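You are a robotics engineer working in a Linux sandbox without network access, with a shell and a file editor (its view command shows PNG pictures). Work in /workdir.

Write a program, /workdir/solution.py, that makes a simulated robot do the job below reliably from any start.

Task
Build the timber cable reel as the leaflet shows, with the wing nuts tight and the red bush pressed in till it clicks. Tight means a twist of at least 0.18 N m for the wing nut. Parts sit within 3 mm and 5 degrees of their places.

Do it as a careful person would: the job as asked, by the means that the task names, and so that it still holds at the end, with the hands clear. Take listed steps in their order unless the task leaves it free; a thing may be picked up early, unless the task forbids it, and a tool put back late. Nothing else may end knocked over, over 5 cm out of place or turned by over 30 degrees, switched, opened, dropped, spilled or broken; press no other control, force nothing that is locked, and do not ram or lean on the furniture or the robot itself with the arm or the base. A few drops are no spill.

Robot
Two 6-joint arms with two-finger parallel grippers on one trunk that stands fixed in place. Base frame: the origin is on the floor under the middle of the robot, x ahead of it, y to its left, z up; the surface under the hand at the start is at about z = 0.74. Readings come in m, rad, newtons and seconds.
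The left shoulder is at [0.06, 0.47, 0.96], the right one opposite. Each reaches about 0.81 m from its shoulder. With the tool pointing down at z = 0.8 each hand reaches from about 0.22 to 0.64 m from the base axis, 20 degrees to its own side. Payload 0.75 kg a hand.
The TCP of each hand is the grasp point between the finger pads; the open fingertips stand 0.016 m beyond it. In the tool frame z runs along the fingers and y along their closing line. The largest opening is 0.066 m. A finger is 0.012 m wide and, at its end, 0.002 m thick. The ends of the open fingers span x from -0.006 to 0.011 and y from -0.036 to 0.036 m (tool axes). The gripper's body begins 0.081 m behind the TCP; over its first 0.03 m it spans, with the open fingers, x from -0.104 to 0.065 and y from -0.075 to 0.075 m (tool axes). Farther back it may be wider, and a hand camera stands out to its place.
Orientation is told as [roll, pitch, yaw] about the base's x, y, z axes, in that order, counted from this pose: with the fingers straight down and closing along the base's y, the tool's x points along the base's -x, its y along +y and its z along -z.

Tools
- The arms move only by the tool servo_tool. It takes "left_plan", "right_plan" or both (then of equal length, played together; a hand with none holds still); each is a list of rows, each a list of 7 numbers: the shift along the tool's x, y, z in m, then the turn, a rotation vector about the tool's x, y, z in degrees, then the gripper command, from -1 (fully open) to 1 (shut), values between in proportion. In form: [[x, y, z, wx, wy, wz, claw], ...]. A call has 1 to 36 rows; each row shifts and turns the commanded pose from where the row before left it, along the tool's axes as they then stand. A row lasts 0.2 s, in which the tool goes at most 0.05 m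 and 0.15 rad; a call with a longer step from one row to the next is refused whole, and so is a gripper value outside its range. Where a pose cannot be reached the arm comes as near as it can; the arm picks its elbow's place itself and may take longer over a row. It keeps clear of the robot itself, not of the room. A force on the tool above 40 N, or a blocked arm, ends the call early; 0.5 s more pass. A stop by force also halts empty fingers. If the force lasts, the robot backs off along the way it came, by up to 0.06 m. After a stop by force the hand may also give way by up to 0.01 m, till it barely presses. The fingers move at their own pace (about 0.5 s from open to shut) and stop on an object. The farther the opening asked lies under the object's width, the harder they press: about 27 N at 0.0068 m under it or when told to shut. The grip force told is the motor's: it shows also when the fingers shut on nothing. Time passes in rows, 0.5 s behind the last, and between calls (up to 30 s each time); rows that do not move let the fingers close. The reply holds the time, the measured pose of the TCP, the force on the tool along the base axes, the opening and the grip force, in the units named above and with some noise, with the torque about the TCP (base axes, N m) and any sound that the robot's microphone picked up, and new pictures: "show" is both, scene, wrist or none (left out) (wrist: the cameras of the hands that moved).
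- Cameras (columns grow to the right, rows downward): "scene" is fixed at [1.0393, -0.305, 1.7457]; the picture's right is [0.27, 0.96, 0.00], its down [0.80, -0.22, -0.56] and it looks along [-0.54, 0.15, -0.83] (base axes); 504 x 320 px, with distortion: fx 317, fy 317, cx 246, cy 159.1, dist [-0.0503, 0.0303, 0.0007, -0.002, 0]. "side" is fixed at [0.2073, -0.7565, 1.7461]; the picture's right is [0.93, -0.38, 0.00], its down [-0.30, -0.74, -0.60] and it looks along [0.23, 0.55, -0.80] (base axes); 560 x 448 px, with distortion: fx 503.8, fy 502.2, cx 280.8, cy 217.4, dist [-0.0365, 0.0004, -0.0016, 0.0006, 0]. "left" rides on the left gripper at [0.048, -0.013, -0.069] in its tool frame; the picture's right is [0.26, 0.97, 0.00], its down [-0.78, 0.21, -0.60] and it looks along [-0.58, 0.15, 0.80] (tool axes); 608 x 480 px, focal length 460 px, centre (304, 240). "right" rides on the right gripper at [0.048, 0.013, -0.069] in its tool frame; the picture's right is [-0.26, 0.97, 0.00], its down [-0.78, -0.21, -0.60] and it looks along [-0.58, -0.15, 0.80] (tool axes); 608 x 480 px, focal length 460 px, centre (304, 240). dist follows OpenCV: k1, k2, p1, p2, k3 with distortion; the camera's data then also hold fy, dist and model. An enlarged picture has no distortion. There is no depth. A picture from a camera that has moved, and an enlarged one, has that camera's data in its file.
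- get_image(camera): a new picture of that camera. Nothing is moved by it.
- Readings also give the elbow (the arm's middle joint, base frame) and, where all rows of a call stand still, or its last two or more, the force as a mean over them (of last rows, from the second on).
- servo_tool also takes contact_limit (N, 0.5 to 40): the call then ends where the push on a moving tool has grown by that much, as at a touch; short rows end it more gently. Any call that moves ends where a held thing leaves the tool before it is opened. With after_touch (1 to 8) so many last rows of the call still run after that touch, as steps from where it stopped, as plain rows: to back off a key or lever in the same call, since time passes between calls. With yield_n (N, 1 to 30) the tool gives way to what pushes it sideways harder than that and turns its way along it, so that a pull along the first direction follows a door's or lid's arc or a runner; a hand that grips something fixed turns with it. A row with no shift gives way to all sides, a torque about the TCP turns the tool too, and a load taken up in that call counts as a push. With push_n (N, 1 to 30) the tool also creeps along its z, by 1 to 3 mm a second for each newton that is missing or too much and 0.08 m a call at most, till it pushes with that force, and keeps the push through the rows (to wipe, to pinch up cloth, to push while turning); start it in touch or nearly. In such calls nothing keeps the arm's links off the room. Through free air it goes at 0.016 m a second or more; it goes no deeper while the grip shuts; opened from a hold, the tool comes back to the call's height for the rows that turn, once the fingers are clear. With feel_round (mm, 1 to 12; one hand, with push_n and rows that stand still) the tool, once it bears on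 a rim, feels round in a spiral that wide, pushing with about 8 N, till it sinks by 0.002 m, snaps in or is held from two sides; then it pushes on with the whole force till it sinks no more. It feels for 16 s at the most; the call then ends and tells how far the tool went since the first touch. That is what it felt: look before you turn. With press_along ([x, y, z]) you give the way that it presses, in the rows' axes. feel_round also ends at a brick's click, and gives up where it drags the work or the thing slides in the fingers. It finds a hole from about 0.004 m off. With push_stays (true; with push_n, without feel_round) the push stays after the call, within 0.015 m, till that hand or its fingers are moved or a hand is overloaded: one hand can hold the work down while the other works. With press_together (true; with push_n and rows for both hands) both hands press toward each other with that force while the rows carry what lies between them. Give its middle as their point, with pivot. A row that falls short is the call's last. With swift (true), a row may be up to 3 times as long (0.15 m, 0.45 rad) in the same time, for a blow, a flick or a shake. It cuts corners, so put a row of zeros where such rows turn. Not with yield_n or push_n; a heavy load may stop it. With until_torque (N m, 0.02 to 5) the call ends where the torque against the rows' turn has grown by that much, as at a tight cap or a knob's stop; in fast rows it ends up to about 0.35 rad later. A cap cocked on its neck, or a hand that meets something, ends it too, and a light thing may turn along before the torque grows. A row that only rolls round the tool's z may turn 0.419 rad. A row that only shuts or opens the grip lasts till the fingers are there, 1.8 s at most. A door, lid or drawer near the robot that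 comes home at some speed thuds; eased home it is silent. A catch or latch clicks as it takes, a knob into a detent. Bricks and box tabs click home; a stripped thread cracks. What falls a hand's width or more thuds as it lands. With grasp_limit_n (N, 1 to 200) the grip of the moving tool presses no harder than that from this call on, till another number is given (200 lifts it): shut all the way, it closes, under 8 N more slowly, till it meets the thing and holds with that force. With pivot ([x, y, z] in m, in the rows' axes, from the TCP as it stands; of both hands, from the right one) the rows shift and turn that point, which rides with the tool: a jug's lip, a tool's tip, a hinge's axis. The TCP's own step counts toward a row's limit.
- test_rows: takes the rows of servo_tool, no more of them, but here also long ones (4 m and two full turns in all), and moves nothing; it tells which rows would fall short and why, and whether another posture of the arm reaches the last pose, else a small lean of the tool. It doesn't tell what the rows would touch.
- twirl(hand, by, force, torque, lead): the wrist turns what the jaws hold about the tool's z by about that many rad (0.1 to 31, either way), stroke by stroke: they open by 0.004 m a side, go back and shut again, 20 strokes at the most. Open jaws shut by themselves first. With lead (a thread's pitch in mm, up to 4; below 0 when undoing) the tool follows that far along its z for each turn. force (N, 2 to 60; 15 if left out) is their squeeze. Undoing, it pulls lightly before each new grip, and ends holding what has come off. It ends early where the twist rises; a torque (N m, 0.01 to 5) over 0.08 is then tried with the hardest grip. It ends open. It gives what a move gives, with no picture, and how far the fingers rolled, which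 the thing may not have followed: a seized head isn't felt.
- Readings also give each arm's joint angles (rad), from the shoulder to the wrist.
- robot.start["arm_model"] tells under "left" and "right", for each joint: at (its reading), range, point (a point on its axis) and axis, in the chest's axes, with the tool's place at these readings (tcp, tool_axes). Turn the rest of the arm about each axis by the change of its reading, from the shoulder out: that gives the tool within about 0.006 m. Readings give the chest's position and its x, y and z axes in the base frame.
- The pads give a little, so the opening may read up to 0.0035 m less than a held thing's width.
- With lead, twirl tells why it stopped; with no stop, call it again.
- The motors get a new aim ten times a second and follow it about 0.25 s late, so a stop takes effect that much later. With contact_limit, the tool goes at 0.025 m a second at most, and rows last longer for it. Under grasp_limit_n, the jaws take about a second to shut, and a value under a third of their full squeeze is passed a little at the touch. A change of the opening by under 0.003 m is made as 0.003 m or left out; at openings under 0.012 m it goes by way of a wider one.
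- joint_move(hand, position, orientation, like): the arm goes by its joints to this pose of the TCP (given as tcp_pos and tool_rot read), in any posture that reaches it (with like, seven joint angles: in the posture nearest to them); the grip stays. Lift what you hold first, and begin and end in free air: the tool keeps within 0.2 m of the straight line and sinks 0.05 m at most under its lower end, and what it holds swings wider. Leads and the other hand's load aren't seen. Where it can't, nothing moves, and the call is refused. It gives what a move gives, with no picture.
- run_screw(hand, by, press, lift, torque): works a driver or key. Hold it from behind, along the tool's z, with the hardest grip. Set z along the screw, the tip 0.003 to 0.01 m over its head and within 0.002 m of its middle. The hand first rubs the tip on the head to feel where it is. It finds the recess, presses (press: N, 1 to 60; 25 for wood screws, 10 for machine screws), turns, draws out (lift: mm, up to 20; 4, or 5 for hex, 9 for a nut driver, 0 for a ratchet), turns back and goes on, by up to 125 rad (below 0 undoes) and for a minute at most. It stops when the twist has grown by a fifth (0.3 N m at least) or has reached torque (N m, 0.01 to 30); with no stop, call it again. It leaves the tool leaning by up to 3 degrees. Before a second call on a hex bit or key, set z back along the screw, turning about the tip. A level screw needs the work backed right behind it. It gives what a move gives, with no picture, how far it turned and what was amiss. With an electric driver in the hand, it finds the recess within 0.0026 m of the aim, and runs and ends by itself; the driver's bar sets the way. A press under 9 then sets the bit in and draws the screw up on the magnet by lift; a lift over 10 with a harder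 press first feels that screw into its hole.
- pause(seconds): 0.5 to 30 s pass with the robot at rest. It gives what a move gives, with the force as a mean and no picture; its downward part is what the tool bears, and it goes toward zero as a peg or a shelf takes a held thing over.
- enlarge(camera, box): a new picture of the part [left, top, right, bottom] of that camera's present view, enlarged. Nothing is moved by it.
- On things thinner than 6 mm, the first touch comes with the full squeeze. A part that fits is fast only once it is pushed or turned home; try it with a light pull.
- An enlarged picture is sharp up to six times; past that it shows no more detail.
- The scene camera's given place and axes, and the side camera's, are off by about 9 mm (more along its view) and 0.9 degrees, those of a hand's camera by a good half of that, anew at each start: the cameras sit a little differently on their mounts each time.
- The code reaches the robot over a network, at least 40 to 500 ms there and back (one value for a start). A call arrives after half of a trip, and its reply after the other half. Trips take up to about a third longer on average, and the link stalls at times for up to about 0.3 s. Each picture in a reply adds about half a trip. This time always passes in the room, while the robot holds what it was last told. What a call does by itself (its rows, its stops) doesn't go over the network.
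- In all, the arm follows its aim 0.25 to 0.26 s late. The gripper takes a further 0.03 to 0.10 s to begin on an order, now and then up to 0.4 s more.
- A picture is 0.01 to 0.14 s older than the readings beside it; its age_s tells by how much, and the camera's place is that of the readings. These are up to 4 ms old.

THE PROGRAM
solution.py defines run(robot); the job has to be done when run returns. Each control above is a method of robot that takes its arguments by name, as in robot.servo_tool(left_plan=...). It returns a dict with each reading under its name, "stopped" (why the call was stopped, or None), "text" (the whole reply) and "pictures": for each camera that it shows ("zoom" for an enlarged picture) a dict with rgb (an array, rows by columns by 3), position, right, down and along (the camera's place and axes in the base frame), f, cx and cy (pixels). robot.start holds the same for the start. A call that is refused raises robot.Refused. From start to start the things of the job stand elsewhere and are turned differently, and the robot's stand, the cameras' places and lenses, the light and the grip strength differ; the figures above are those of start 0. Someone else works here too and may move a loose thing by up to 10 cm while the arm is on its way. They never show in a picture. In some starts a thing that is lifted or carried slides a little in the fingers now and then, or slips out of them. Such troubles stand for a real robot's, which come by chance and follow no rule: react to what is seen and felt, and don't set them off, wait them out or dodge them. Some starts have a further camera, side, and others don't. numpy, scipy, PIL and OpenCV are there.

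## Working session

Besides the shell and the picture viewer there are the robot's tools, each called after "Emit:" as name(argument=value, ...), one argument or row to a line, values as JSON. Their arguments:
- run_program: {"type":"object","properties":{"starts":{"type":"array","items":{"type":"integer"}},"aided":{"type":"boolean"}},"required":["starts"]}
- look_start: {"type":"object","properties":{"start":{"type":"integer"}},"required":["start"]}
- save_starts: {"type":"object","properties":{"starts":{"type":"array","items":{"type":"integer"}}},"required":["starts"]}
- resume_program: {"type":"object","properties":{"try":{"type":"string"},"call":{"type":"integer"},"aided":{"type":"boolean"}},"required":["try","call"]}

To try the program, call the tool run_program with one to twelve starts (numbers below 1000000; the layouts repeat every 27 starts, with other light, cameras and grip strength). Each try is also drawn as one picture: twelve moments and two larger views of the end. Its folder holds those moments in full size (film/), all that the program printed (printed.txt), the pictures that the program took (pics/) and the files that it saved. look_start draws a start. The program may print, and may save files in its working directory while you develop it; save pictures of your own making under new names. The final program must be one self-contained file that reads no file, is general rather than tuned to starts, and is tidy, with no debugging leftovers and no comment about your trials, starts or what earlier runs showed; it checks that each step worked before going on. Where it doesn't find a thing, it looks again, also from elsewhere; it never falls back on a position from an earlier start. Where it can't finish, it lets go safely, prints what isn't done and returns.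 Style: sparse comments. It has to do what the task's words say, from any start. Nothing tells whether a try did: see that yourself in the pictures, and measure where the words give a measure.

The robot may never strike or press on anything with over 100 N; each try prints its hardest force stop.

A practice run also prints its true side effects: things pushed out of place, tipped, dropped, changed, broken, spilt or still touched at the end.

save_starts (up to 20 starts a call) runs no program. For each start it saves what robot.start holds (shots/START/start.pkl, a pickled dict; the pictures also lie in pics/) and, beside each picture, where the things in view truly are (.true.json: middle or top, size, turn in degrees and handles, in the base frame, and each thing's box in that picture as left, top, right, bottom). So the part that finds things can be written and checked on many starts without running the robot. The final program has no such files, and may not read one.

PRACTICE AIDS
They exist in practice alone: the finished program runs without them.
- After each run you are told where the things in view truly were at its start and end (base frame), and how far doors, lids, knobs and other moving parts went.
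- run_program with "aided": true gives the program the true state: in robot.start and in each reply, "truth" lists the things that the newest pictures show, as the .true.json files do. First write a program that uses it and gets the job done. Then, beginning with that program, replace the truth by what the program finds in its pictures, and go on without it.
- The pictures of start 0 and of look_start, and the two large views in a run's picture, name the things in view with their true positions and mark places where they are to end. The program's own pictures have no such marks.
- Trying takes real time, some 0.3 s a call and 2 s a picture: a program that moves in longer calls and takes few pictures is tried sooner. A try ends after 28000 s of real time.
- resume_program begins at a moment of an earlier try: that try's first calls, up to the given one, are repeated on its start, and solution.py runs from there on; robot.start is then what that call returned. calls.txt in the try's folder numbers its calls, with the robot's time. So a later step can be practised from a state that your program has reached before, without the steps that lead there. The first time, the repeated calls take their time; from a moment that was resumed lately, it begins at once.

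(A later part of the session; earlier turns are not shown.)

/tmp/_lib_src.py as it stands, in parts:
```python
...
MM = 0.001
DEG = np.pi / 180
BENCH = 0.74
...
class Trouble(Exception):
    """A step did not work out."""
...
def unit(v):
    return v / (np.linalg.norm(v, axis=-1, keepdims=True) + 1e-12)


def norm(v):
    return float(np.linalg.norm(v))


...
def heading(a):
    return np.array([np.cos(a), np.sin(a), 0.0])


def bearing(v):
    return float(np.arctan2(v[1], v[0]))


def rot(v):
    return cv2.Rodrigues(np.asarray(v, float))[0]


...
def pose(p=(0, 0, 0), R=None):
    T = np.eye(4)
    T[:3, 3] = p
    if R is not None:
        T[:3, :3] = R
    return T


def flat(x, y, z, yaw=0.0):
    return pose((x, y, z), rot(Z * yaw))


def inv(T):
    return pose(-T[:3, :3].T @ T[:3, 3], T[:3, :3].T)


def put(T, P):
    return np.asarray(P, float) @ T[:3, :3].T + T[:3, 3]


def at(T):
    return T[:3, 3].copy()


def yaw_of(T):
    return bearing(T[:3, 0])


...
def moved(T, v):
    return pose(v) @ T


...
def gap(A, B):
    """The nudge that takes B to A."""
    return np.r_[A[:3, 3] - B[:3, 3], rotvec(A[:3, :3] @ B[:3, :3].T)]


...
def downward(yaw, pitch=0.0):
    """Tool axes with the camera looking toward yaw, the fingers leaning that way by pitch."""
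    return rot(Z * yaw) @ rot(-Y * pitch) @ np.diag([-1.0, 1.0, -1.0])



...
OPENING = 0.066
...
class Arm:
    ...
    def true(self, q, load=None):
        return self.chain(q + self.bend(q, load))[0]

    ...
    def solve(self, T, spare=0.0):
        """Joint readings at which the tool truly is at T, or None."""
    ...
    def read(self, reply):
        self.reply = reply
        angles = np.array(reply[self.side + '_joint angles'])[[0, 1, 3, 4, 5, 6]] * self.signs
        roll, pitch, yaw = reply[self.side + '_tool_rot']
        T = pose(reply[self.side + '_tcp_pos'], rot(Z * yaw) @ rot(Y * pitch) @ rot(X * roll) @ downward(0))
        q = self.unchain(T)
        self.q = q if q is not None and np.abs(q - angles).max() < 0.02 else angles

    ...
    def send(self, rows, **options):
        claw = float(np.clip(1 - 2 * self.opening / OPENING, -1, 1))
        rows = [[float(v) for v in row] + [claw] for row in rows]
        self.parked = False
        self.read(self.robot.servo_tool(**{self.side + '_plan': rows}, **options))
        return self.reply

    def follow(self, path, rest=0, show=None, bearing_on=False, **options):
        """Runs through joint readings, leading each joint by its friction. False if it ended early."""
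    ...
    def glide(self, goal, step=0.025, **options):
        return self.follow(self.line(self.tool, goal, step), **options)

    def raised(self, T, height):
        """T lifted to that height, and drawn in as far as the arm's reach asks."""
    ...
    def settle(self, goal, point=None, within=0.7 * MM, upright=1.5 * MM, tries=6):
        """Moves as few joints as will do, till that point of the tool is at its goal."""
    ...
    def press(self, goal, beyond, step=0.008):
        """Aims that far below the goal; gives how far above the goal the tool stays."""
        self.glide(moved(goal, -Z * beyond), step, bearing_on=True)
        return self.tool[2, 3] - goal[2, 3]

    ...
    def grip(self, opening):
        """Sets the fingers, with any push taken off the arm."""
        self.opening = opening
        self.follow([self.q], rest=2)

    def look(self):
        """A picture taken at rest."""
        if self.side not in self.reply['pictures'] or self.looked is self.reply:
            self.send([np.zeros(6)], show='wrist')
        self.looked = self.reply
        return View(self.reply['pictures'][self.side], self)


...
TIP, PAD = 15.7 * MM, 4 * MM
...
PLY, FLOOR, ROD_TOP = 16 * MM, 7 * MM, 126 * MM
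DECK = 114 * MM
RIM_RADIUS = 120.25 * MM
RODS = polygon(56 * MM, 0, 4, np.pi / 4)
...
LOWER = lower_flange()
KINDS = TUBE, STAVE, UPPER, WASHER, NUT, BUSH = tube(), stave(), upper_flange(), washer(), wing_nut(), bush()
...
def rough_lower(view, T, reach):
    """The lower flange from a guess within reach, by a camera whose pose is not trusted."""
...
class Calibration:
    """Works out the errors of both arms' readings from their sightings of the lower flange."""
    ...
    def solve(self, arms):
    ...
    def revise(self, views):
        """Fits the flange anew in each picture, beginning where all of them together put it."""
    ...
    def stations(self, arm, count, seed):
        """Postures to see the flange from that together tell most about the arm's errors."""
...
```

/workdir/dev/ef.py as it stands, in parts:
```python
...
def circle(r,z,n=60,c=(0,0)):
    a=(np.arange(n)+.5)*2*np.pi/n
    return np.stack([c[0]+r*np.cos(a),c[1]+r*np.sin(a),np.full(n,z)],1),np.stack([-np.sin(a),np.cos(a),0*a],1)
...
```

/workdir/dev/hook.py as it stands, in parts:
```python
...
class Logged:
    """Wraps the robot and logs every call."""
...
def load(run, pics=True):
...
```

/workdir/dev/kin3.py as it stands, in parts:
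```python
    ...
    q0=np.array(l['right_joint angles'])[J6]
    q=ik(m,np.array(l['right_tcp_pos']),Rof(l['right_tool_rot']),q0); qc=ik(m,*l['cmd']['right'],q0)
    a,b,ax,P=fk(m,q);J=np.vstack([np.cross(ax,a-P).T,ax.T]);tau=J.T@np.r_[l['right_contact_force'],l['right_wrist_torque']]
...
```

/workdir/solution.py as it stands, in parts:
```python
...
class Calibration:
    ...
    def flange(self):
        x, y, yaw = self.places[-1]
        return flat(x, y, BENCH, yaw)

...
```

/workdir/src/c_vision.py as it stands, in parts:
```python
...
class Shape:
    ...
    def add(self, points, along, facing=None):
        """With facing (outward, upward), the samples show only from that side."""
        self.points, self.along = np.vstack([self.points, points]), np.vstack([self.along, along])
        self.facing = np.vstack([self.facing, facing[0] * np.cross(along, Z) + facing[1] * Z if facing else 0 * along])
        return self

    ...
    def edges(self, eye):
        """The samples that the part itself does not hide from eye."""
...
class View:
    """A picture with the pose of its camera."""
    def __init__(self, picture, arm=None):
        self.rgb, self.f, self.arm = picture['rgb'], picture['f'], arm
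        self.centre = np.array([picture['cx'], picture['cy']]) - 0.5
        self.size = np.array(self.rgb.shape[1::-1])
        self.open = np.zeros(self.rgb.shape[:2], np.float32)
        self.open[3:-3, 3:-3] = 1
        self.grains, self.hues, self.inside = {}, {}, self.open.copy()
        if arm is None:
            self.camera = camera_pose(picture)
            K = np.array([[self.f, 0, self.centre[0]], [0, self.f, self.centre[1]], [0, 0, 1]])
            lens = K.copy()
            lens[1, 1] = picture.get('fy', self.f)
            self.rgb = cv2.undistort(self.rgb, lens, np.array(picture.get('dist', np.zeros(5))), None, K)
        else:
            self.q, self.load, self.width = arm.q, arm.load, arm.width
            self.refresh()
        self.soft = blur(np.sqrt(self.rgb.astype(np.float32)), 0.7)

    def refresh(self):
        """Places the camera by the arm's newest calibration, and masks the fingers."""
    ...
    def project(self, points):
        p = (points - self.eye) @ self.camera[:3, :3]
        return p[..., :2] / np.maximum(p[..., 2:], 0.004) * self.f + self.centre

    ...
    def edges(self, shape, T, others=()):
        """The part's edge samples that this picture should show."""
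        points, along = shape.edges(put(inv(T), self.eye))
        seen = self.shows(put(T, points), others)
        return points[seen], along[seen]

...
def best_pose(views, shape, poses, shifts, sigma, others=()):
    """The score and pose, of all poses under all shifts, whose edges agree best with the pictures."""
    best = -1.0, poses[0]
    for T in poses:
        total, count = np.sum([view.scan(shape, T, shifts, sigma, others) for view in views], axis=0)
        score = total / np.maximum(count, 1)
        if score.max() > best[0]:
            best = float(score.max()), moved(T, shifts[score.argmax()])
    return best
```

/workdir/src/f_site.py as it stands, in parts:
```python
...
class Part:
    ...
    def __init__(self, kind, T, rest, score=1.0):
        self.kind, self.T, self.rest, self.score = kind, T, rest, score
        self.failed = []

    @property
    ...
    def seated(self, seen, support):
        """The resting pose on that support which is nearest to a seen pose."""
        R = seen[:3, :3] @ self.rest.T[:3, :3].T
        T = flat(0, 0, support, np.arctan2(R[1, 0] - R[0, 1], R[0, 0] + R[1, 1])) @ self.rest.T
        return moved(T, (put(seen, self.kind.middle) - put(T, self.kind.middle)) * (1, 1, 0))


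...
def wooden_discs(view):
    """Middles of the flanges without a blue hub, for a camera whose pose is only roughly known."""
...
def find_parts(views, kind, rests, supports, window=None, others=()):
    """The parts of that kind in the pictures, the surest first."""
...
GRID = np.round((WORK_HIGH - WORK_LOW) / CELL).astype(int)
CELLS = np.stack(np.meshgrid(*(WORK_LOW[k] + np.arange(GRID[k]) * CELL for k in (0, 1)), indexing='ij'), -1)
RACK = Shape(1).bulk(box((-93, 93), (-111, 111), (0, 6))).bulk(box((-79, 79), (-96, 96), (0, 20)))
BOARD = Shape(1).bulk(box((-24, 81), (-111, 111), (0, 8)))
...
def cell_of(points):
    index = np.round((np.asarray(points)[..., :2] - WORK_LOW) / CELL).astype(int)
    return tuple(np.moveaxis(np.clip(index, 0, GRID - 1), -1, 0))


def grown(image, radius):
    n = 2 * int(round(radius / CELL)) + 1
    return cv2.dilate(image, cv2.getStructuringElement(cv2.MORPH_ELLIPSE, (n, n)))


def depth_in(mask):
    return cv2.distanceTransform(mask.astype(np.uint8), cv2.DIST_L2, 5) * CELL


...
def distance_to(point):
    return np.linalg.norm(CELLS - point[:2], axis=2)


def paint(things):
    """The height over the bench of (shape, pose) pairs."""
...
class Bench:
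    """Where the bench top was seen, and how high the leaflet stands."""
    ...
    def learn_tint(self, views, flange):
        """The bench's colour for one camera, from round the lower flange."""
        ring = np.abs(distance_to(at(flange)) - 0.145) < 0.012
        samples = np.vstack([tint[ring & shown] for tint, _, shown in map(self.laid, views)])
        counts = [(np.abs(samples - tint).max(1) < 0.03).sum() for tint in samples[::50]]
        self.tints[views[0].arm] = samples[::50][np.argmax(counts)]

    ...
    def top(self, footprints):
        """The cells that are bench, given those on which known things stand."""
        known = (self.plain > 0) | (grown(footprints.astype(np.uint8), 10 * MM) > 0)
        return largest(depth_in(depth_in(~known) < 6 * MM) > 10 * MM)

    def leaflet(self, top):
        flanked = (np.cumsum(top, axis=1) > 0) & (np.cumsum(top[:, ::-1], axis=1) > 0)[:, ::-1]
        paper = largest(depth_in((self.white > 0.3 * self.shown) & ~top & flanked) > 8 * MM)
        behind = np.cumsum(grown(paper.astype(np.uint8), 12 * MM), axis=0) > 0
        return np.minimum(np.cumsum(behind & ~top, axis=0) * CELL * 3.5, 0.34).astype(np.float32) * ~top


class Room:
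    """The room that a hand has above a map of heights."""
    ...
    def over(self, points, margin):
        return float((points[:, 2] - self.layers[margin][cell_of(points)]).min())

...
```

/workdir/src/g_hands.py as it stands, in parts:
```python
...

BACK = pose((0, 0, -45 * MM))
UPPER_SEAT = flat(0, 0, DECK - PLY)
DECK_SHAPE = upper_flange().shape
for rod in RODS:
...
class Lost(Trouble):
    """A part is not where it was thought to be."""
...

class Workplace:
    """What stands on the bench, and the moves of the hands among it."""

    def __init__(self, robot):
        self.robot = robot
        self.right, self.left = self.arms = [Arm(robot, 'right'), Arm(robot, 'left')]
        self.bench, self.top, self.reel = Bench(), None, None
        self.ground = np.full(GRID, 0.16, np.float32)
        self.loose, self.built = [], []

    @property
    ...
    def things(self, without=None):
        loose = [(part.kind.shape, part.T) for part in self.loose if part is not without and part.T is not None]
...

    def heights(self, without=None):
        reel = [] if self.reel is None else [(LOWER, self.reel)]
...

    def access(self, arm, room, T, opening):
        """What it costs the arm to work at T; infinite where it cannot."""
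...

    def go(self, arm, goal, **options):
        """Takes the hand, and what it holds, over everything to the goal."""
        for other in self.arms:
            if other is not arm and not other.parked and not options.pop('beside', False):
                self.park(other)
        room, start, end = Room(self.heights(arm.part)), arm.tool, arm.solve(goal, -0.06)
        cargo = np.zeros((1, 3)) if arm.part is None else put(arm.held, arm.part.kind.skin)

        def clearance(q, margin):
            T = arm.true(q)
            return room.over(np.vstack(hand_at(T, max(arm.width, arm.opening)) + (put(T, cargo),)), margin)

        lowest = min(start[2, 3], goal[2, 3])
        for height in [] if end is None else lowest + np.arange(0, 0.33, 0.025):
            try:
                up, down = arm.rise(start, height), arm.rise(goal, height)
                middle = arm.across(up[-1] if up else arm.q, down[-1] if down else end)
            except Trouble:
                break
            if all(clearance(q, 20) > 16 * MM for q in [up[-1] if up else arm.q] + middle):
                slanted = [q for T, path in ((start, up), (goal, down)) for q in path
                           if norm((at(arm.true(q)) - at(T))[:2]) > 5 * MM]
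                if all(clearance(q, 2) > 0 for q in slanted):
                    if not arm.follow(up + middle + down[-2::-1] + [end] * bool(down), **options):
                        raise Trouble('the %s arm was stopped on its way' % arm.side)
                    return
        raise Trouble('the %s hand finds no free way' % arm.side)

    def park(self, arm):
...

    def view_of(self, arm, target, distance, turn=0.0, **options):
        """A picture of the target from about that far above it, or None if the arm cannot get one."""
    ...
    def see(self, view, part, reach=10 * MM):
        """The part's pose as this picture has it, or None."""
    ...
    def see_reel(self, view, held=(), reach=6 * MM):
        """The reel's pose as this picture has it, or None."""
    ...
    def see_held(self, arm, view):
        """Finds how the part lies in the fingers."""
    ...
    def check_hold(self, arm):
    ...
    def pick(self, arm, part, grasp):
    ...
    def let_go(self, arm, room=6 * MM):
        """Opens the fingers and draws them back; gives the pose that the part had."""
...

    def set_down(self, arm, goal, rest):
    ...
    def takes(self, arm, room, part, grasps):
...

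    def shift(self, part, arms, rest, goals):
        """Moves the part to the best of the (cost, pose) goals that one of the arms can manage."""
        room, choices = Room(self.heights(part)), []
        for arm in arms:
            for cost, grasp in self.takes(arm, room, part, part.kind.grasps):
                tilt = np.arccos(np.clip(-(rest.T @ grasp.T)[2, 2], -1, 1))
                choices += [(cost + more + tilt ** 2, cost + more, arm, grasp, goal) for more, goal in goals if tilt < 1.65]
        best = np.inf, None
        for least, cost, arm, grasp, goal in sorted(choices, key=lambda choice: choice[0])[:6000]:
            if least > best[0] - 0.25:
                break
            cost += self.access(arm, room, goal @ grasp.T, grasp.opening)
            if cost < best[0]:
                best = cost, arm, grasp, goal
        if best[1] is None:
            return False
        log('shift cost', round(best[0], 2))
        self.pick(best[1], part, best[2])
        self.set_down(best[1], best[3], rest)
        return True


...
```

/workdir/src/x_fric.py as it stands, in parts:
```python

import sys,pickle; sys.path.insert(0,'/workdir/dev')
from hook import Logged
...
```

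View /workdir/v/a.png

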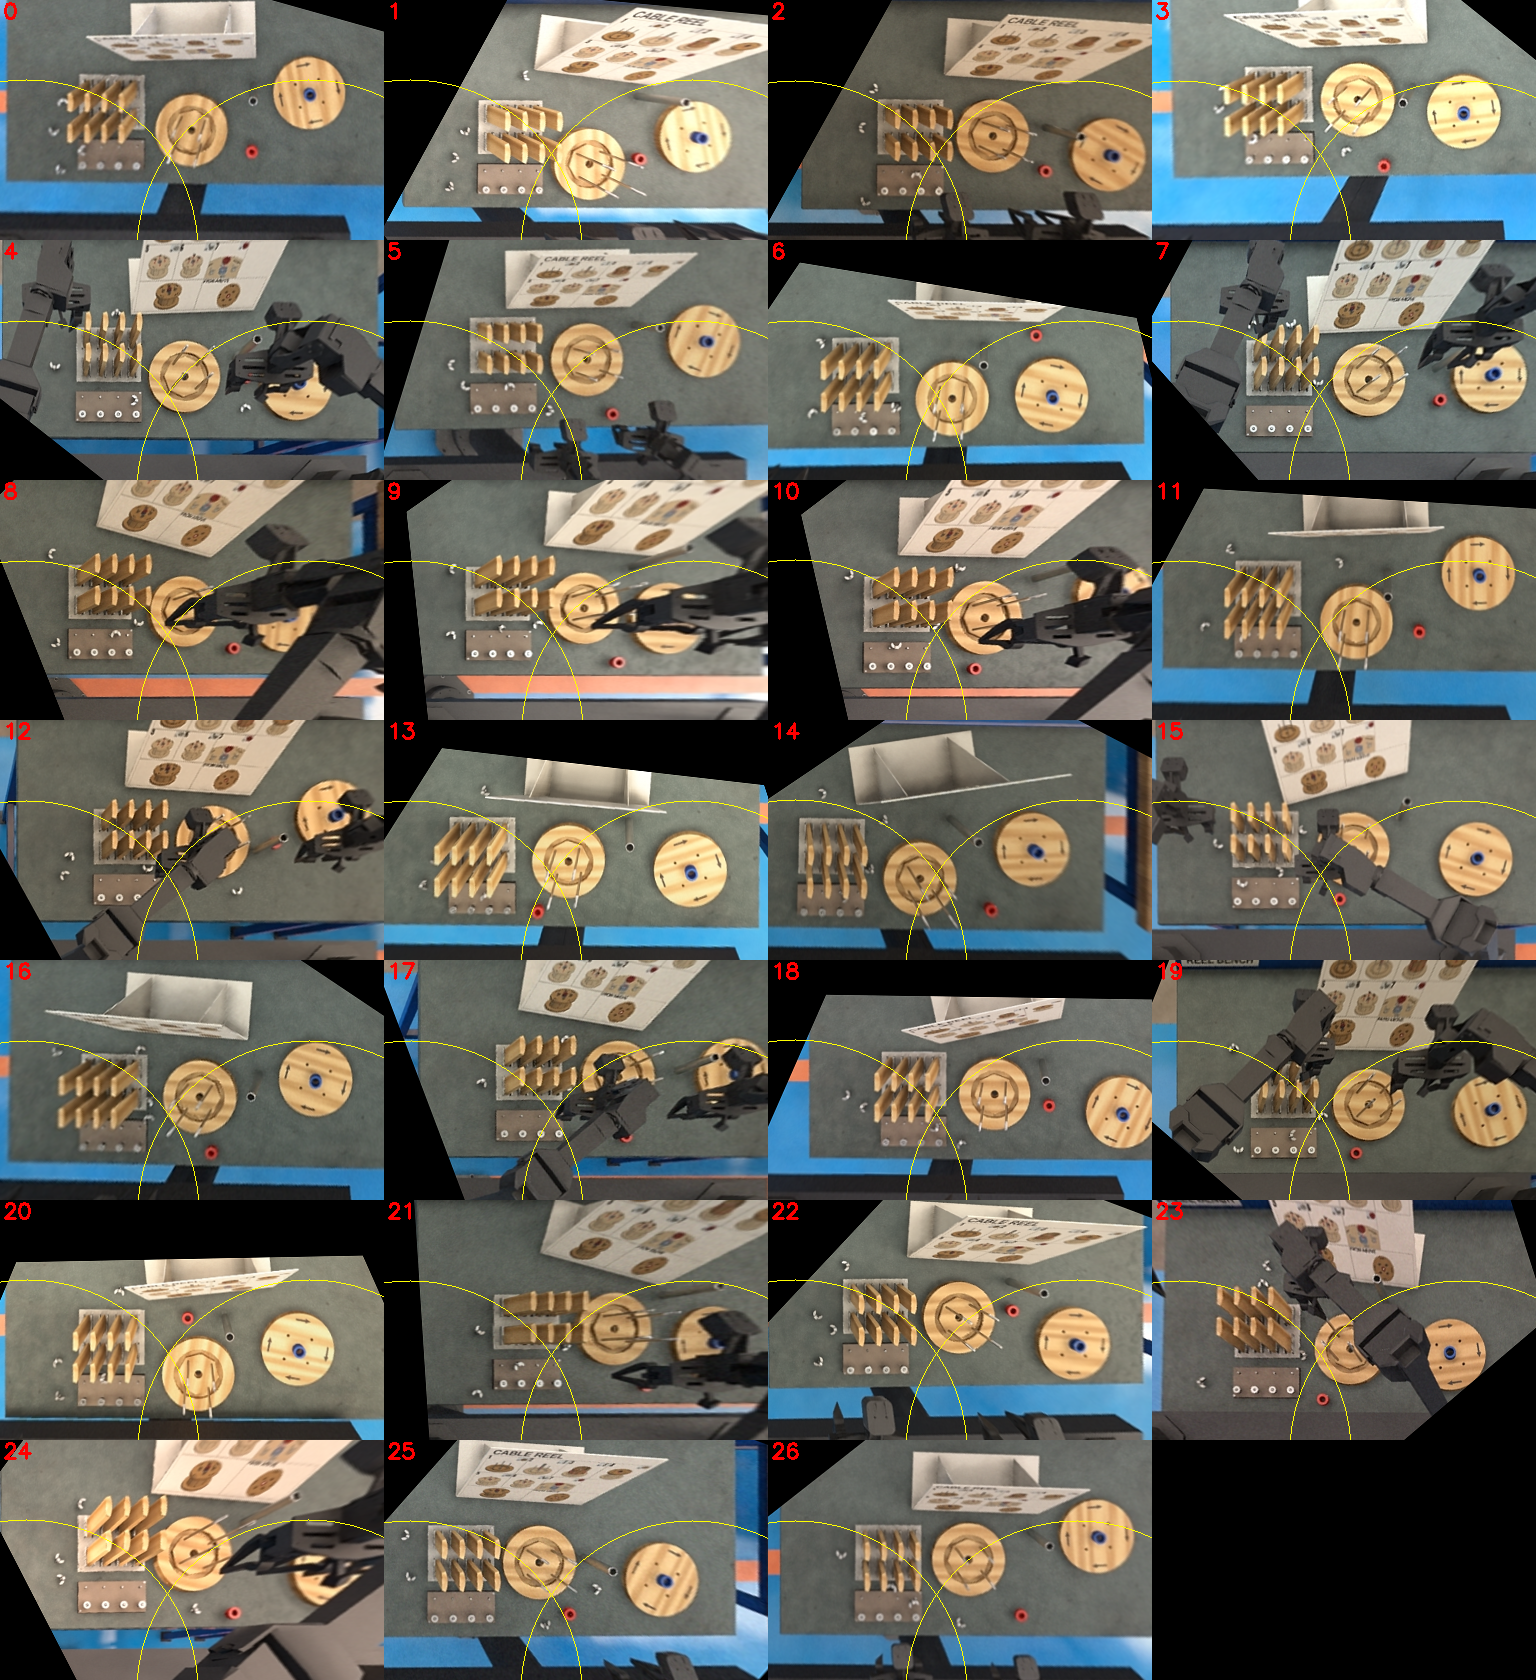

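```bash
cd /workdir; rm src/x_collect.py src/x_fric.py; python3 - <<'E'
import re
p='src/g_hands.py'; s=open(p).read()
s=s.replace("""        self.ground = np.full(GRID, 0.16, np.float32)
""","""        self.ground = np.where(CELLS[..., 0] < 0.62, 0.16, 0.36).astype(np.float32)
""")
s=s.replace("""    def go(self, arm, goal, **options):
        \"\"\"Takes the hand, and what it holds, over everything to the goal.\"\"\"
        for other in self.arms:
            if other is not arm and not other.parked and not options.pop('beside', False):
                self.park(other)
""","""    def go(self, arm, goal, beside=False, **options):
        \"\"\"Takes the hand, and what it holds, over everything to the goal.\"\"\"
        if not beside:
            self.park(self.left if arm is self.right else self.right)
""")
a=s.index("    def shift(self, part, arms, rest, goals):")
s=s[:a]+'''    def best_move(self, arm, part, grasps, goals, leaning=1.65, opening=None):
        """The cost, grasp and goal of the easiest way to take the part to one of the (cost, pose) goals."""
        room, choices = Room(self.heights(part)), []
        for cost, grasp in self.takes(arm, room, part, grasps):
            for more, goal in goals:
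                tilt = np.arccos(np.clip(-goal[2, :3] @ grasp.T[:3, 2], -1, 1))
                choices += [(cost + more + tilt ** 2, cost + more, grasp, goal)] * bool(tilt < leaning)
        best = np.inf, None, None
        for least, cost, grasp, goal in sorted(choices, key=lambda choice: choice[0])[:6000]:
            if least > best[0] - 0.25:
                break
            cost += self.access(arm, room, goal @ grasp.T, opening or grasp.opening)
            if cost < best[0]:
                best = cost, grasp, goal
        return best

    def shift(self, part, taken=None, onward=True):
        """Moves the part to a free place; with onward, to one where the right hand can take it upright."""
        upright, plans = part.kind.rests[0], []
        for arm in self.arms:
            if norm((part.middle - arm.base)[:2]) < 0.78:
                spots = self.spots(part, {arm, self.right} if onward else {arm}, taken)
                for rest in {upright, part.rest}:
                    goals = [(cost, flat(*spot, yaw) @ rest.T) for cost, spot in spots for yaw in TURNS]
                    cost, grasp, goal = self.best_move(arm, part, part.kind.grasps, goals)
                    plans.append((cost + (rest is not upright) * (2.0 + 2 * part.hops), arm, grasp, goal, rest))
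        cost, arm, grasp, goal, rest = min(plans, key=lambda plan: plan[0], default=[np.inf] * 5)
        log('shift', part.kind.name, [(plan[1].side, round(plan[0], 2)) for plan in plans])
        if cost == np.inf:
            raise Trouble('no hand can move the %s' % part.kind.name)
        self.pick(arm, part, grasp)
        self.set_down(arm, goal, rest)
        part.hops += 1
'''
s=s.replace("""BACK = pose((0, 0, -45 * MM))
""","""BACK = pose((0, 0, -45 * MM))
TURNS = np.arange(0, 360, 15) * DEG
""")
open(p,'w').write(s)
p='src/f_site.py'; s=open(p).read()
s=s.replace("        self.failed = []\n","        self.failed, self.hops = [], 0\n")
open(p,'w').write(s)
E
cat > src/h_survey.py <<'E'


# ---------------------------------------------------------------- getting ready

LOOKOUTS = [(0.36, 0.08), (0.56, 0.08), (0.56, 0.33), (0.36, 0.33), (0.36, 0.58), (0.54, 0.58)]
AS_LAID_OUT = {TUBE: (0, 0), STAVE: (0, 6), UPPER: (0, 0), WASHER: (0, 16), NUT: (1, 3), BUSH: (0, 0)}
WITHIN_REACH = 0.478


class Site(Workplace):
    """Finds the parts and brings the lower flange within the right arm's reach."""

    def lookouts(self, arm):
        return [np.array([x, -y * arm.mirror, BENCH]) for x, y in LOOKOUTS]

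    def reel_guesses(self):
        for arm in self.arms:
            self.park(arm)
        cameras = [name for name in ('scene', 'side') if name in self.robot.start['pictures']]
        views = [View(self.robot.get_image(camera=name)['pictures'][name]) for name in cameras]
        yield from sorted((disc for view in views for disc in wooden_discs(view)), key=lambda disc: -disc[0])
        for arm in self.arms:
            for target in self.lookouts(arm):
                view = self.view_of(arm, target, 0.45)
                yield from wooden_discs(view) if view else []

    def first_sight(self):
        for _, guess in self.reel_guesses():
            view = self.view_of(self.right, at(guess), 0.38)
            fit = view and rough_lower(view, guess, 0.08)
            log('first sight', at(guess), fit and fit.share)
            if fit and fit.share > 0.62 and fit.seen > 150:
                return view, fit.T
        raise Trouble('the lower flange was not found')

    def calibrate(self):
        calibration = Calibration(self.arms, None)
        calibration.add(*self.first_sight())
        for arm in self.arms:
            views = [view for view in calibration.sightings if view.arm is arm]
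            for seed, count in enumerate((8, 4, 0)):
                if not count:
                    raise Trouble('the sightings of the lower flange do not agree')
                for q in calibration.stations(arm, count, seed):
                    self.go(arm, arm.true(q), rest=1, show='wrist')
                    views.append(arm.look())
                    fit = rough_lower(views[-1], calibration.flange, 0.06)
                    log('  station', round(fit.share, 2), fit.seen, gap(fit.T, calibration.flange) * 1e3)
                    if fit.share > 0.65 and fit.seen > 150:
                        calibration.add(views[-1], fit.T)
                        calibration.solve([arm])
                arm.doubt = 13
                calibration.revise(views)
                calibration.solve([arm])
                misses = calibration.misses([arm])
                log('calibrated', arm.side, len(misses), np.linalg.norm(misses, axis=-1), arm.error * 1e3, at(calibration.flange) * 1e3)
                if sum(norm(miss) < 6 for miss in misses) >= max(7, 0.75 * len(misses)):
                    break
            for view in views:
                view.refresh()
            self.bench.learn_tint(views, calibration.flange)
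            for view in views:
                self.bench.add(view)
            self.views += views + self.overview(arm)
        self.reel = calibration.flange

    def overview(self, arm, turn=0.0, distance=0.42):
        views = [view for view in (self.view_of(arm, target, distance, turn) for target in self.lookouts(arm)) if view]
        for view in views:
            view.wide = True
            self.bench.add(view)
        return views

    def placed(self, kind):
        return [part for part in self.loose if part.kind is kind and part.T is not None]

    def missing(self, kind):
        return kind.count - len(self.placed(kind)) - sum(other is kind for other, _ in self.built)

    def enter(self, parts):
        """Takes up those of the found parts that are not yet known."""
        for part in parts:
            known = [other.middle for other in self.placed(part.kind)]
            known += [put(self.reel @ seat, kind.middle) for kind, seat in self.built if kind is part.kind]
            new = all(norm((part.middle - middle)[:2]) > min(part.kind.radius, 0.02) for middle in known)
            log('  found', part.kind.name, round(part.score, 2), part.middle * 1e3, part.kind.rests.index(part.rest), new)
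            if new and part.score > 0.36 and self.missing(part.kind) > 0:
                self.loose.append(part)

    def survey(self):
        for attempt in range(3):
            try:
                self.views = []
                self.calibrate()
                break
            except Trouble:
                if attempt == 2:
                    raise
                self.bench = Bench()
        views = [view for view in self.views if view.wide]
        for attempt in range(3):
            for kind, (rest, support) in AS_LAID_OUT.items():
                if self.missing(kind):
                    self.enter(find_parts(views, kind, [kind.rests[rest]], [BENCH + support * MM]))
            if attempt == 2 or not any(self.missing(kind) for kind in KINDS):
                break
            views = [view for view in self.views if not view.wide]
            if attempt:
                views = self.overview(self.left, 0.9, 0.36) + self.overview(self.right, -0.9, 0.36)
        self.views = []
        self.map_ground()

    def map_ground(self):
        """Places the stave rack and the washer board by what stands on them, and the leaflet."""
        staves, washers = (np.array([part.middle for part in self.placed(kind)]) for kind in (STAVE, WASHER))
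        if len(staves) < 5 or len(washers) < 2:
            raise Trouble('the staves and washers were not found')
        yaw = np.angle(np.sum([np.exp(2j * yaw_of(part.T)) for part in self.placed(STAVE)]) * -1) / 2
        spread = staves @ rot(Z * yaw)
        rack = flat(*(rot(Z * yaw) @ (spread.min(0) + spread.max(0)) / 2)[:2], BENCH, yaw)
        offset = np.median(put(inv(rack), washers)[:, 0])
        holders = paint([(RACK, rack), (BOARD, rack @ flat(offset, 0, 0, np.pi * (offset > 0)))])
        self.top = self.bench.top(np.maximum(holders, paint([(LOWER, self.reel)] + self.things())) > 0)
        self.ground = np.maximum(holders, self.bench.leaflet(self.top))
        for part in self.placed(NUT):
            under = np.median(holders[cell_of(put(part.T, NUT.skin))])
            part.T = part.seated(part.T, BENCH + min(under, 8 * MM))
        log('rack', at(rack) * 1e3, yaw / DEG, offset)

    def sweep(self, target):
        """The cells that the lower flange passes on its way to the target."""
        start, way = at(self.reel)[:2], (target - at(self.reel))[:2]
        share = np.clip((CELLS - start) @ way / (way @ way + 1e-9), 0, 1)
        return np.linalg.norm(CELLS - start - share[..., None] * way, axis=2) < RIM_RADIUS + 0.02

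    def building_site(self):
        """The best place for the lower flange: near the right arm, with room left to hand parts over."""
        here, small = at(self.reel), [part for part in self.loose if part.kind is not UPPER and part.T is not None]
        fixed = np.maximum(self.ground, paint([(UPPER.shape, part.T) for part in self.placed(UPPER)])) > 0
        clear, inside = depth_in(~fixed), depth_in(self.top)
        free = depth_in(self.top & ~fixed & (paint(self.things()) == 0))
        handover = (12 * np.maximum(distance_to(self.right.base) - 0.5, 0) + 25 * np.maximum(0.06 - free, 0)
                    + 5 * np.maximum(distance_to(self.left.base) - 0.5, 0) + 9 * (free < 0.04))
        places, handover = CELLS[::3, ::3][handover[::3, ::3] < 4], handover[::3, ::3][handover[::3, ::3] < 4]
        choices = []
        for span, turn in itertools.product(np.arange(0.42, 0.475, 0.01), np.arange(-0.5, 0.5, 0.015)):
            target = self.right.base * (1, 1, 0) + span * heading(bearing(here - self.right.base) + turn) + Z * BENCH
            path = here + np.linspace(0, 1, 30)[:, None] * (target - here)
            room = clear[cell_of(path)]
            if inside[cell_of(target)] > 0.1 and room.min() > min(room[0] - 3 * MM, 0.128):
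                blockers = sum(np.linalg.norm(path - part.middle, axis=1).min() < 0.165 for part in small if part.kind is not STAVE)
                passing = np.min(handover[np.linalg.norm(places - target[:2], axis=1) > 0.175], initial=4)
                cost = (3 * norm(target - here) + 0.3 * blockers + passing + 15 * max(span - 0.455, 0)
                        + 30 * max(0.145 - room[-1], 0) + 30 * max(0.125 - inside[cell_of(target)], 0))
                choices.append((cost, target))
        if not choices:
            raise Trouble('there is no room for the reel within reach')
        log('site', *min(choices, key=lambda choice: choice[0]))
        return min(choices, key=lambda choice: choice[0])[1]

    def bring_near(self):
        """One step toward the building site: a part out of the way, or a pull on the flange."""
        target = self.building_site()
        swept = self.sweep(target)
        for part in self.loose:
            if part.T is not None and part.kind not in (UPPER, STAVE) and swept[cell_of(put(part.T, part.kind.skin))].any():
                if self.ground[cell_of(part.middle)] == 0:
                    return self.shift(part, grown(swept.astype(np.uint8), 0.02) > 0, onward=False)
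        self.drag(target)

    def drag(self, target):
        arm, room, way = self.right, Room(self.heights()), target - at(self.reel)
        choices = []
        for rod, turn, pitch in itertools.product(RODS, (0, 0.8, -0.8), (0, 0.25, 0.5, 0.75)):
            R = downward(bearing(at(self.reel) - arm.base) + turn, pitch)
            T = pose(put(self.reel, rod + Z * (ROD_TOP - 0.022)) - R @ (PAD, 0, TIP - 6 * MM), R)
            cost = self.access(arm, room, T, 0.034) + self.access(arm, Room(self.ground), moved(T, way), 0.034)
            choices.append((cost - 2 * unit(self.reel[:3, :3] @ rod) @ unit(way), inv(self.reel) @ T))
        cost, hold = min(choices, key=lambda choice: choice[0])
        if cost == np.inf:
            raise Trouble('no rod of the lower flange is within reach')
        arm.opening = 0.034
        self.go(arm, self.reel @ hold @ BACK, rest=1, show='wrist')
        goal = self.sight_reel(arm.look()) @ hold
        if norm(target - at(self.reel) - way) < 0.01:
            arm.glide(goal, 0.015)
            arm.settle(goal, within=1.5 * MM, upright=4 * MM, tries=3)
            arm.opening = 0
            arm.send([np.zeros(6)] * 2)
            log('drag', way * 1e3, arm.width)
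            if 3 * MM < arm.width < 11 * MM:
                start = arm.tool
                arm.glide(moved(start, way), 0.008)
                self.reel = moved(self.reel, (at(arm.tool) - at(start)) * (1, 1, 0))
            arm.grip(0.034)
            arm.glide(arm.raised(arm.tool @ BACK, 0), 0.015)
            self.sight_reel(arm.look(), reach=0.02)

    def sight_reel(self, view, held=(), reach=6 * MM):
        """The reel's pose as this picture has it; it is also kept for later."""
        seen = self.see_reel(view, held, reach)
        if seen is None:
            raise Moved()
        self.reel = flat(seen[0, 3], seen[1, 3], BENCH, yaw_of(seen))
        return seen
E
python3 - <<'E'
p='/workdir/src/g_hands.py'; s=open(p).read()
s=s.replace('''class Workplace:''','''class Moved(Trouble):
    """The reel is not where it was thought to be."""

    def __init__(self):
        super().__init__('the reel was lost from sight')


class Workplace:''')
s=s.replace("        self.loose, self.built = [], []\n","        self.loose, self.built, self.views = [], [], []\n")
open(p,'w').write(s)
p='/workdir/src/c_vision.py'; s=open(p).read()
s=s.replace("self.rgb, self.f, self.arm = picture['rgb'], picture['f'], arm","self.rgb, self.f, self.arm, self.wide = picture['rgb'], picture['f'], arm, False")
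open(p,'w').write(s)
E
cat > src/i_job.py <<'E'


# ---------------------------------------------------------------- building

SEATS = {TUBE: [flat(0, 0, FLOOR)],
         STAVE: [flat(0, 0, FLOOR, a) @ pose(X * 72.7 * MM) for a in np.arange(22.5, 360, 45) * DEG],
         UPPER: [UPPER_SEAT],
         WASHER: [pose(rod + Z * DECK) for rod in RODS],
         NUT: [pose(rod + Z * (DECK + 4 * MM)) for rod in RODS],
         BUSH: [flat(0, 0, DECK + 8.5 * MM)]}


class Job(Site):
    def empty_seats(self, kind):
        return [seat for seat in SEATS[kind]
                if not any(other is kind and norm(at(taken) - at(seat)) < 0.01 for other, taken in self.built)]

    def next_seat(self, kind):
        """The far seats first, so that the last and tightest one is nearest to the arm."""
        def way_round(seat):
            return (bearing(at(self.reel @ seat) - at(self.reel)) - bearing(self.right.base - at(self.reel)) - 0.4) % (2 * np.pi)
        return min(self.empty_seats(kind), key=way_round)

    def fetch(self, kind, seat, turns, leaning, opening=None):
        """Takes such a part in the right hand, for the seat under one of those turns; None if it is only brought nearer."""
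        parts = sorted(self.placed(kind), key=lambda part: norm(part.middle - self.right.base) + 0.1 * len(part.failed))
        if not parts:
            return self.search(kind)
        goals = [(0, self.reel @ seat @ flat(0, 0, 0, turn)) for turn in turns]
        grasps = [grasp for grasp in kind.grasps if grasp.tilt < leaning]
        cost, grasp, goal = self.best_move(self.right, parts[0], grasps, goals, leaning, opening)
        log('fetch', kind.name, round(cost, 2))
        if cost > 3 + parts[0].hops:
            return self.shift(parts[0])
        seat = inv(self.reel) @ goal
        self.pick(self.right, parts[0], grasp)
        return seat

    def hover(self, seat, offset):
        """Holds the part off its seat by offset and looks; gives the tool's pose for the part in its seat."""
        arm = self.right
        self.go(arm, moved(self.reel @ seat @ inv(arm.held), offset), rest=1, show='wrist')
        return self.aim(seat)

    def aim(self, seat):
        arm = self.right
        view = arm.look()
        held = self.see_held(arm, view)
        return self.sight_reel(view, [held]) @ seat @ inv(arm.held)

    def insert(self, goal, depth, beyond=6 * MM, within=0.7 * MM):
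        """Lines the part up over an opening that deep and lowers it in. True if it went home."""
        arm = self.right
        above = moved(goal, Z * (depth + 4 * MM))
        arm.glide(above, 0.01)
        arm.settle(above, at(arm.held), within, 2 * MM)
        left = arm.press(goal, beyond, 0.004)
        log('  insert', gap(arm.tool @ arm.held, goal @ arm.held) * 1e3)
        if left > 0.4 * depth:
            arm.glide(above, 0.01)
        return left <= 0.4 * depth

    def lower_in(self, seat, offset, depth, beyond=6 * MM):
        goal = self.hover(seat, offset)
        for attempt in range(9):
            if self.insert(moved(goal, heading(attempt * 2.4) * (attempt > 1) * 1.5 * MM), depth, beyond):
                return
            if attempt % 2 == 0:
                self.right.glide(moved(goal, offset), 0.015, rest=1, show='wrist')
                goal = self.aim(seat)
        raise Trouble('the %s does not go in' % self.right.part.kind.name)

    def leave(self, seat, room=6 * MM):
        """Lets the part go and checks that it sits in its seat."""
        arm, part = self.right, self.right.part
        self.check_hold(arm)
        self.let_go(arm, room)
        part.T, part.rest = self.reel @ seat, part.kind.rests[0]
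        arm.opening = OPENING
        arm.follow([arm.q], rest=2, show='wrist')
        view = arm.look()
        seen = self.see(view, part, 4 * MM)
        if seen is None:
            place, part.T = part.middle, None
            raise Lost(part, place)
        if part.kind is not UPPER:
            reel = self.sight_reel(view, [(part.kind.shape, seen)])
            miss = gap(seen @ pose(part.kind.middle), reel @ seat @ pose(part.kind.middle))
            log('  left', miss * 1e3)
            if norm(miss[:2]) > 3 * MM or abs(miss[2]) > 3.5 * MM:
                part.T = seen
                raise Trouble('the %s is not in its seat' % part.kind.name)
        self.loose.remove(part)
        self.built.append((part.kind, seat))

    def fit_tube(self, seat):
        seat = self.fetch(TUBE, seat, TURNS, 0.6)
        if seat is not None:
            self.lower_in(seat, Z * 0.03, PLY - FLOOR)
            self.leave(seat)

    def fit_stave(self, seat):
        seat = self.fetch(STAVE, seat, [0], 0.3, 0.025)
        if seat is not None:
            self.lower_in(seat, Z * 0.022 + (self.reel @ seat)[:3, 0] * 0.014, PLY - FLOOR)
            self.leave(seat, 4 * MM)

    def fit_upper(self, seat):
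        raise SystemExit

    def search(self, kind):
        raise SystemExit

    def step(self):
        """Does the next piece of the job. False once nothing is left."""
        if self.top is None:
            self.survey()
            return True
        if not self.built and norm((at(self.reel) - self.right.base)[:2]) > WITHIN_REACH:
            self.bring_near()
            return True
        for kind, fit in zip(KINDS, (self.fit_tube, self.fit_stave, self.fit_upper)):
            if self.empty_seats(kind):
                fit(self.next_seat(kind))
                return True
        return False
E
cat > src/x_dev.py <<'E'

import sys, os, pickle, gzip, time, traceback
sys.path.insert(0, '/workdir/dev')
from hook import Logged
DEV = {}
def log(*a):
    r = DEV['robot']
    print('%d %.0f' % (r.n, r.clock), *a, file=DEV['f'], flush=True)
def snap(tag, view, items, others=()):
    img = np.ascontiguousarray(view.rgb[..., ::-1]).copy()
    img = cv2.resize(img, None, fx=1.5, fy=1.5, interpolation=cv2.INTER_CUBIC)
    for k, (s, T) in enumerate(items):
        for u in view.project(put(T, view.edges(s, T, others if k == 0 else ())[0])):
            cv2.circle(img, tuple(int(x) for x in np.round(((u + .5) * 1.5 - .5) * 16)), 16, [(0, 0, 255), (0, 255, 0)][k % 2], -1, cv2.LINE_AA, 4)
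    cv2.putText(img, '%d %s' % (DEV['robot'].n, tag), (5, 22), 0, .8, (0, 255, 255), 2)
    os.makedirs('snaps', exist_ok=True)
    cv2.imwrite('snaps/%04d_%s.jpg' % (DEV['robot'].n, tag), img, [1, 85])
    DEV.setdefault('views', {})[DEV['robot'].n] = 1
    pickle.dump((DEV['robot'].n, tag, view.arm and (view.arm.side, view.arm.error, view.load), [T for _, T in items]), DEV['sf']); DEV['sf'].flush()
def _ids():
    d = {}
    for i, k in enumerate(KINDS):
        d['k%d' % i] = k; d['s%d' % i] = k.shape
        for j, r in enumerate(k.rests): d['r%d_%d' % (i, j)] = r
        for j, g in enumerate(k.grasps): d['g%d_%d' % (i, j)] = g
    for c in (Job, Arm, Part, Bench, View): d['c' + c.__name__] = c
    return d
def save(job, name):
    ids = {id(v): k for k, v in _ids().items()}; ids[id(job.robot)] = 'robot'
    class P(pickle.Pickler):
        def persistent_id(s, o): return ids.get(id(o))
    keep = [(a, a.reply, a.looked) for a in job.arms]
    for a in job.arms: a.reply = {k: ({} if k == 'pictures' else v) for k, v in a.reply.items()}; a.looked = None
    b = job.bench; job.bench = copy.copy(b)
    job.bench.plain, job.bench.white, job.bench.shown = (x.astype(np.float16) for x in (b.plain, b.white, b.shown))
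    os.makedirs('ck', exist_ok=True)
    with gzip.open(name, 'wb', 1) as f: P(f, 2).dump(job)
    job.bench = b
    for a, r, l in keep: a.reply, a.looked = r, l
def restore(name, robot):
    ids = _ids(); ids['robot'] = robot
    class U(pickle.Unpickler):
        def persistent_load(s, k): return ids[k]
    job = U(gzip.open(name)).load()
    b = job.bench; b.plain, b.white, b.shown = (x.astype(float) for x in (b.plain, b.white, b.shown))
    return job
def run(robot):
    np.set_printoptions(precision=1, suppress=True, linewidth=190)
    resumed = robot.start['clock'] > 0
    n0 = 0
    if resumed:
        import glob
        key = '%.4f_%.4f' % (robot.start['right_tcp_pos'][0] + robot.start['left_tcp_pos'][0], robot.start['right_tcp_pos'][1] + robot.start['left_tcp_pos'][1])
        files = sorted(glob.glob('/workdir/runs/*/ck/*_' + key + '.pkl'))
        name = files[-1] if files else open('/workdir/dev/resume.txt').read().strip()
        n0 = int(os.path.basename(name).split('_')[0])
    robot = Logged(robot, n0)
    DEV.update(robot=robot, f=open('dbg.txt', 'w'), sf=open('snaps.pkl', 'wb'))
    if resumed:
        job = restore(name, robot); log('resumed', name)
        for a in job.arms: a.read(robot.start)
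    else:
        job = Job(robot)
    step = job.step
    def stepped():
        r = robot.last
        if job.top is not None and 'right_tcp_pos' in r and 'left_tcp_pos' in r:
            del job.step
            save(job, 'ck/%04d_%.4f_%.4f.pkl' % (robot.n, r['right_tcp_pos'][0] + r['left_tcp_pos'][0], r['right_tcp_pos'][1] + r['left_tcp_pos'][1]))
            job.step = stepped
        log('=== step', len(job.built), 'cpu', round(time.process_time()), 'pics', robot.npic)
        return step()
    job.step = stepped
    try:
        if 'experiment' in globals(): experiment(job)
        elif hasattr(job, 'work'): job.work()
        else:
            while job.step(): pass
    except BaseException:
        log(traceback.format_exc()); print(traceback.format_exc()[-300:])
    print('built', len(job.built), 'calls', robot.n, 'pics', robot.npic, 'cpu', round(time.process_time()), 'clock', robot.clock)
E
python3 - <<'E'
p='/workdir/dev/hook.py'; s=open(p).read()
s=s.replace("        q={a:b","        s.last=r; s.clock=r.get('clock',getattr(s,'clock',0))\n        q={a:b")
open(p,'w').write(s)
E
./mk.sh src/x_dev.py; cd dev; cat > t_d.py <<'E'
from show import *
import json,glob
for s in range(30):
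    st=pickle.load(open(f'/workdir/shots/{s}/start.pkl','rb')); F=None
    for f in glob.glob(f'/workdir/shots/{s}/pics/*.true.json'):
        for t in json.load(open(f))['things']:
            if t['name']=='lower flange': F=np.array(t['centre'])
    print(s,[(c,[(round(float(a),2),int(norm((at(T)-F)[:2])*1e3)) for a,T in wooden_discs(View(st['pictures'][c]))]) for c in('scene','side') if c in st['pictures']])
E
python3 t_d.py; python3 - <<'E'
import sys; sys.path.insert(0,'/workdir/dev')
from hook import load
L=load('008_start0'); print([k for k in L[5][3]]); print(L[5][3]['text'])
E
```

```text
0 [('scene', [(0.98, 32), (0.75, 316), (0.68, 405)]), ('side', [(0.97, 7), (0.6, 341)])]
1 [('scene', [(0.86, 18), (0.58, 263)]), ('side', [(0.65, 7), (0.7, 346)])]
2 [('scene', [(0.84, 381), (0.84, 5)]), ('side', [(0.57, 387), (0.65, 18)])]
3 [('scene', [(0.73, 306), (0.97, 5)]), ('side', [(0.97, 3), (0.62, 306)])]
4 [('scene', [(0.97, 28)]), ('side', [(0.98, 13), (0.6, 305)])]
5 [('scene', [(0.95, 39), (0.87, 363)]), ('side', [(0.97, 18), (0.68, 308)])]
6 [('scene', [(0.97, 5), (0.73, 324)]), ('side', [(0.57, 21), (0.68, 299), (0.61, 811)])]
7 [('scene', [(0.97, 13)]), ('side', [(0.96, 10)])]
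8 [('scene', [(0.68, 72), (0.67, 309)]), ('side', [(0.96, 18), (0.61, 288)])]
9 [('scene', [(0.82, 16), (0.61, 259)]), ('side', [(0.96, 12), (0.66, 331)])]
10 [('scene', [(0.78, 4), (0.61, 260)]), ('side', [(0.94, 24)])]
11 [('scene', [(0.97, 8), (0.78, 320)]), ('side', [(0.96, 15), (0.6, 335), (0.56, 471)])]
12 [('scene', [(0.69, 267), (0.64, 360)]), ('side', [(0.96, 18), (0.64, 374)])]
13 [('scene', [(0.82, 321), (0.97, 7)]), ('side', [(0.68, 9), (0.58, 299)])]
14 [('scene', [(0.95, 24)]), ('side', [(0.71, 293), (0.68, 954)])]
15 [('scene', [(0.68, 406)]), ('side', [(0.98, 27)])]
16 [('scene', [(0.96, 9), (0.79, 331)]), ('side', [])]
17 [('scene', [(0.64, 255)]), ('side', [(0.97, 13)])]
18 [('scene', [(0.98, 22), (0.7, 289)]), ('side', [(0.97, 9), (0.55, 300)])]
19 [('scene', [(0.68, 412), (0.97, 18)]), ('side', [(0.96, 8)])]
20 [('scene', [(0.97, 13), (0.87, 331)]), ('side', [(0.73, 24), (0.6, 310), (0.6, 897)])]
21 [('scene', [(0.79, 14)]), ('side', [(0.98, 3)])]
22 [('scene', [(0.93, 29), (0.61, 287)]), ('side', [(0.62, 68), (0.66, 257)])]
23 [('scene', [(0.74, 32), (0.79, 328)]), ('side', [(0.65, 14), (0.76, 343)])]
24 [('scene', [(0.79, 27), (0.66, 264)]), ('side', [(0.57, 444), (0.6, 34)])]
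25 [('scene', [(0.59, 883), (0.86, 19)]), ('side', [(0.71, 869)])]
26 [('scene', [(0.97, 25), (0.88, 453)]), ('side', [(0.73, 11)])]
27 [('scene', [(0.79, 17), (0.69, 246)]), ('side', [(0.97, 12), (0.69, 318)])]
28 [('scene', []), ('side', [(0.98, 12), (0.74, 295)])]
29 [('scene', [(0.61, 386), (0.76, 289), (0.98, 3)]), ('side', [(0.73, 395), (0.6, 25), (0.67, 317)])]
['stopped', 'text', 'clock', 'left_tcp_pos', 'left_tool_rot', 'left_contact_force', 'left_wrist_torque', 'left_width', 'left_grasp_force', 'left_joint angles', 'left_elbow', 'right_tcp_pos', 'right_tool_rot', 'right_contact_force', 'right_wrist_torque', 'right_width', 'right_grasp_force', 'right_joint angles', 'right_elbow', "right joints allow a turn about the tool's z of", 'chest position', 'chest axes', 'truth', 'pictures']
clock: 15.7
left_tcp_pos: [0.2674, 0.4705, 1.0504]
left_tool_rot: [-0.009, -0.005, 0.0]
left_contact_force: [3.6, -0.4, 1.2]
left_wrist_torque: [0.01, 0.06, 0.0]
left_width: 0.066
left_grasp_force: 0.1
left_joint angles: [-0.01, -0.506, 0.0, 2.082, 0.009, 1.562, -0.01]
left_elbow: [-0.0329, 0.469, 1.2511]
right_tcp_pos: [0.4483, -0.2336, 1.0729]
right_tool_rot: [0.353, 0.74, -0.963]
right_contact_force: [-9.5, -1.6, -2.8]
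right_wrist_torque: [-0.09, -0.2, -0.18]
right_width: 0.026
right_grasp_force: 0.1
right_joint angles: [0.227, 0.194, 0.0, 1.484, 0.812, 1.412, 1.215]
right_elbow: [0.1729, -0.444, 1.243]
right joints allow a turn about the tool's z of: [1.745, -4.189]
chest position: [0.0001, 0.0002, 0.9599]
chest axes: [[1.0, 0.0, 0.0], [0.0, 1.0, 0.0], [0.0, 0.0, 1.0]]
```

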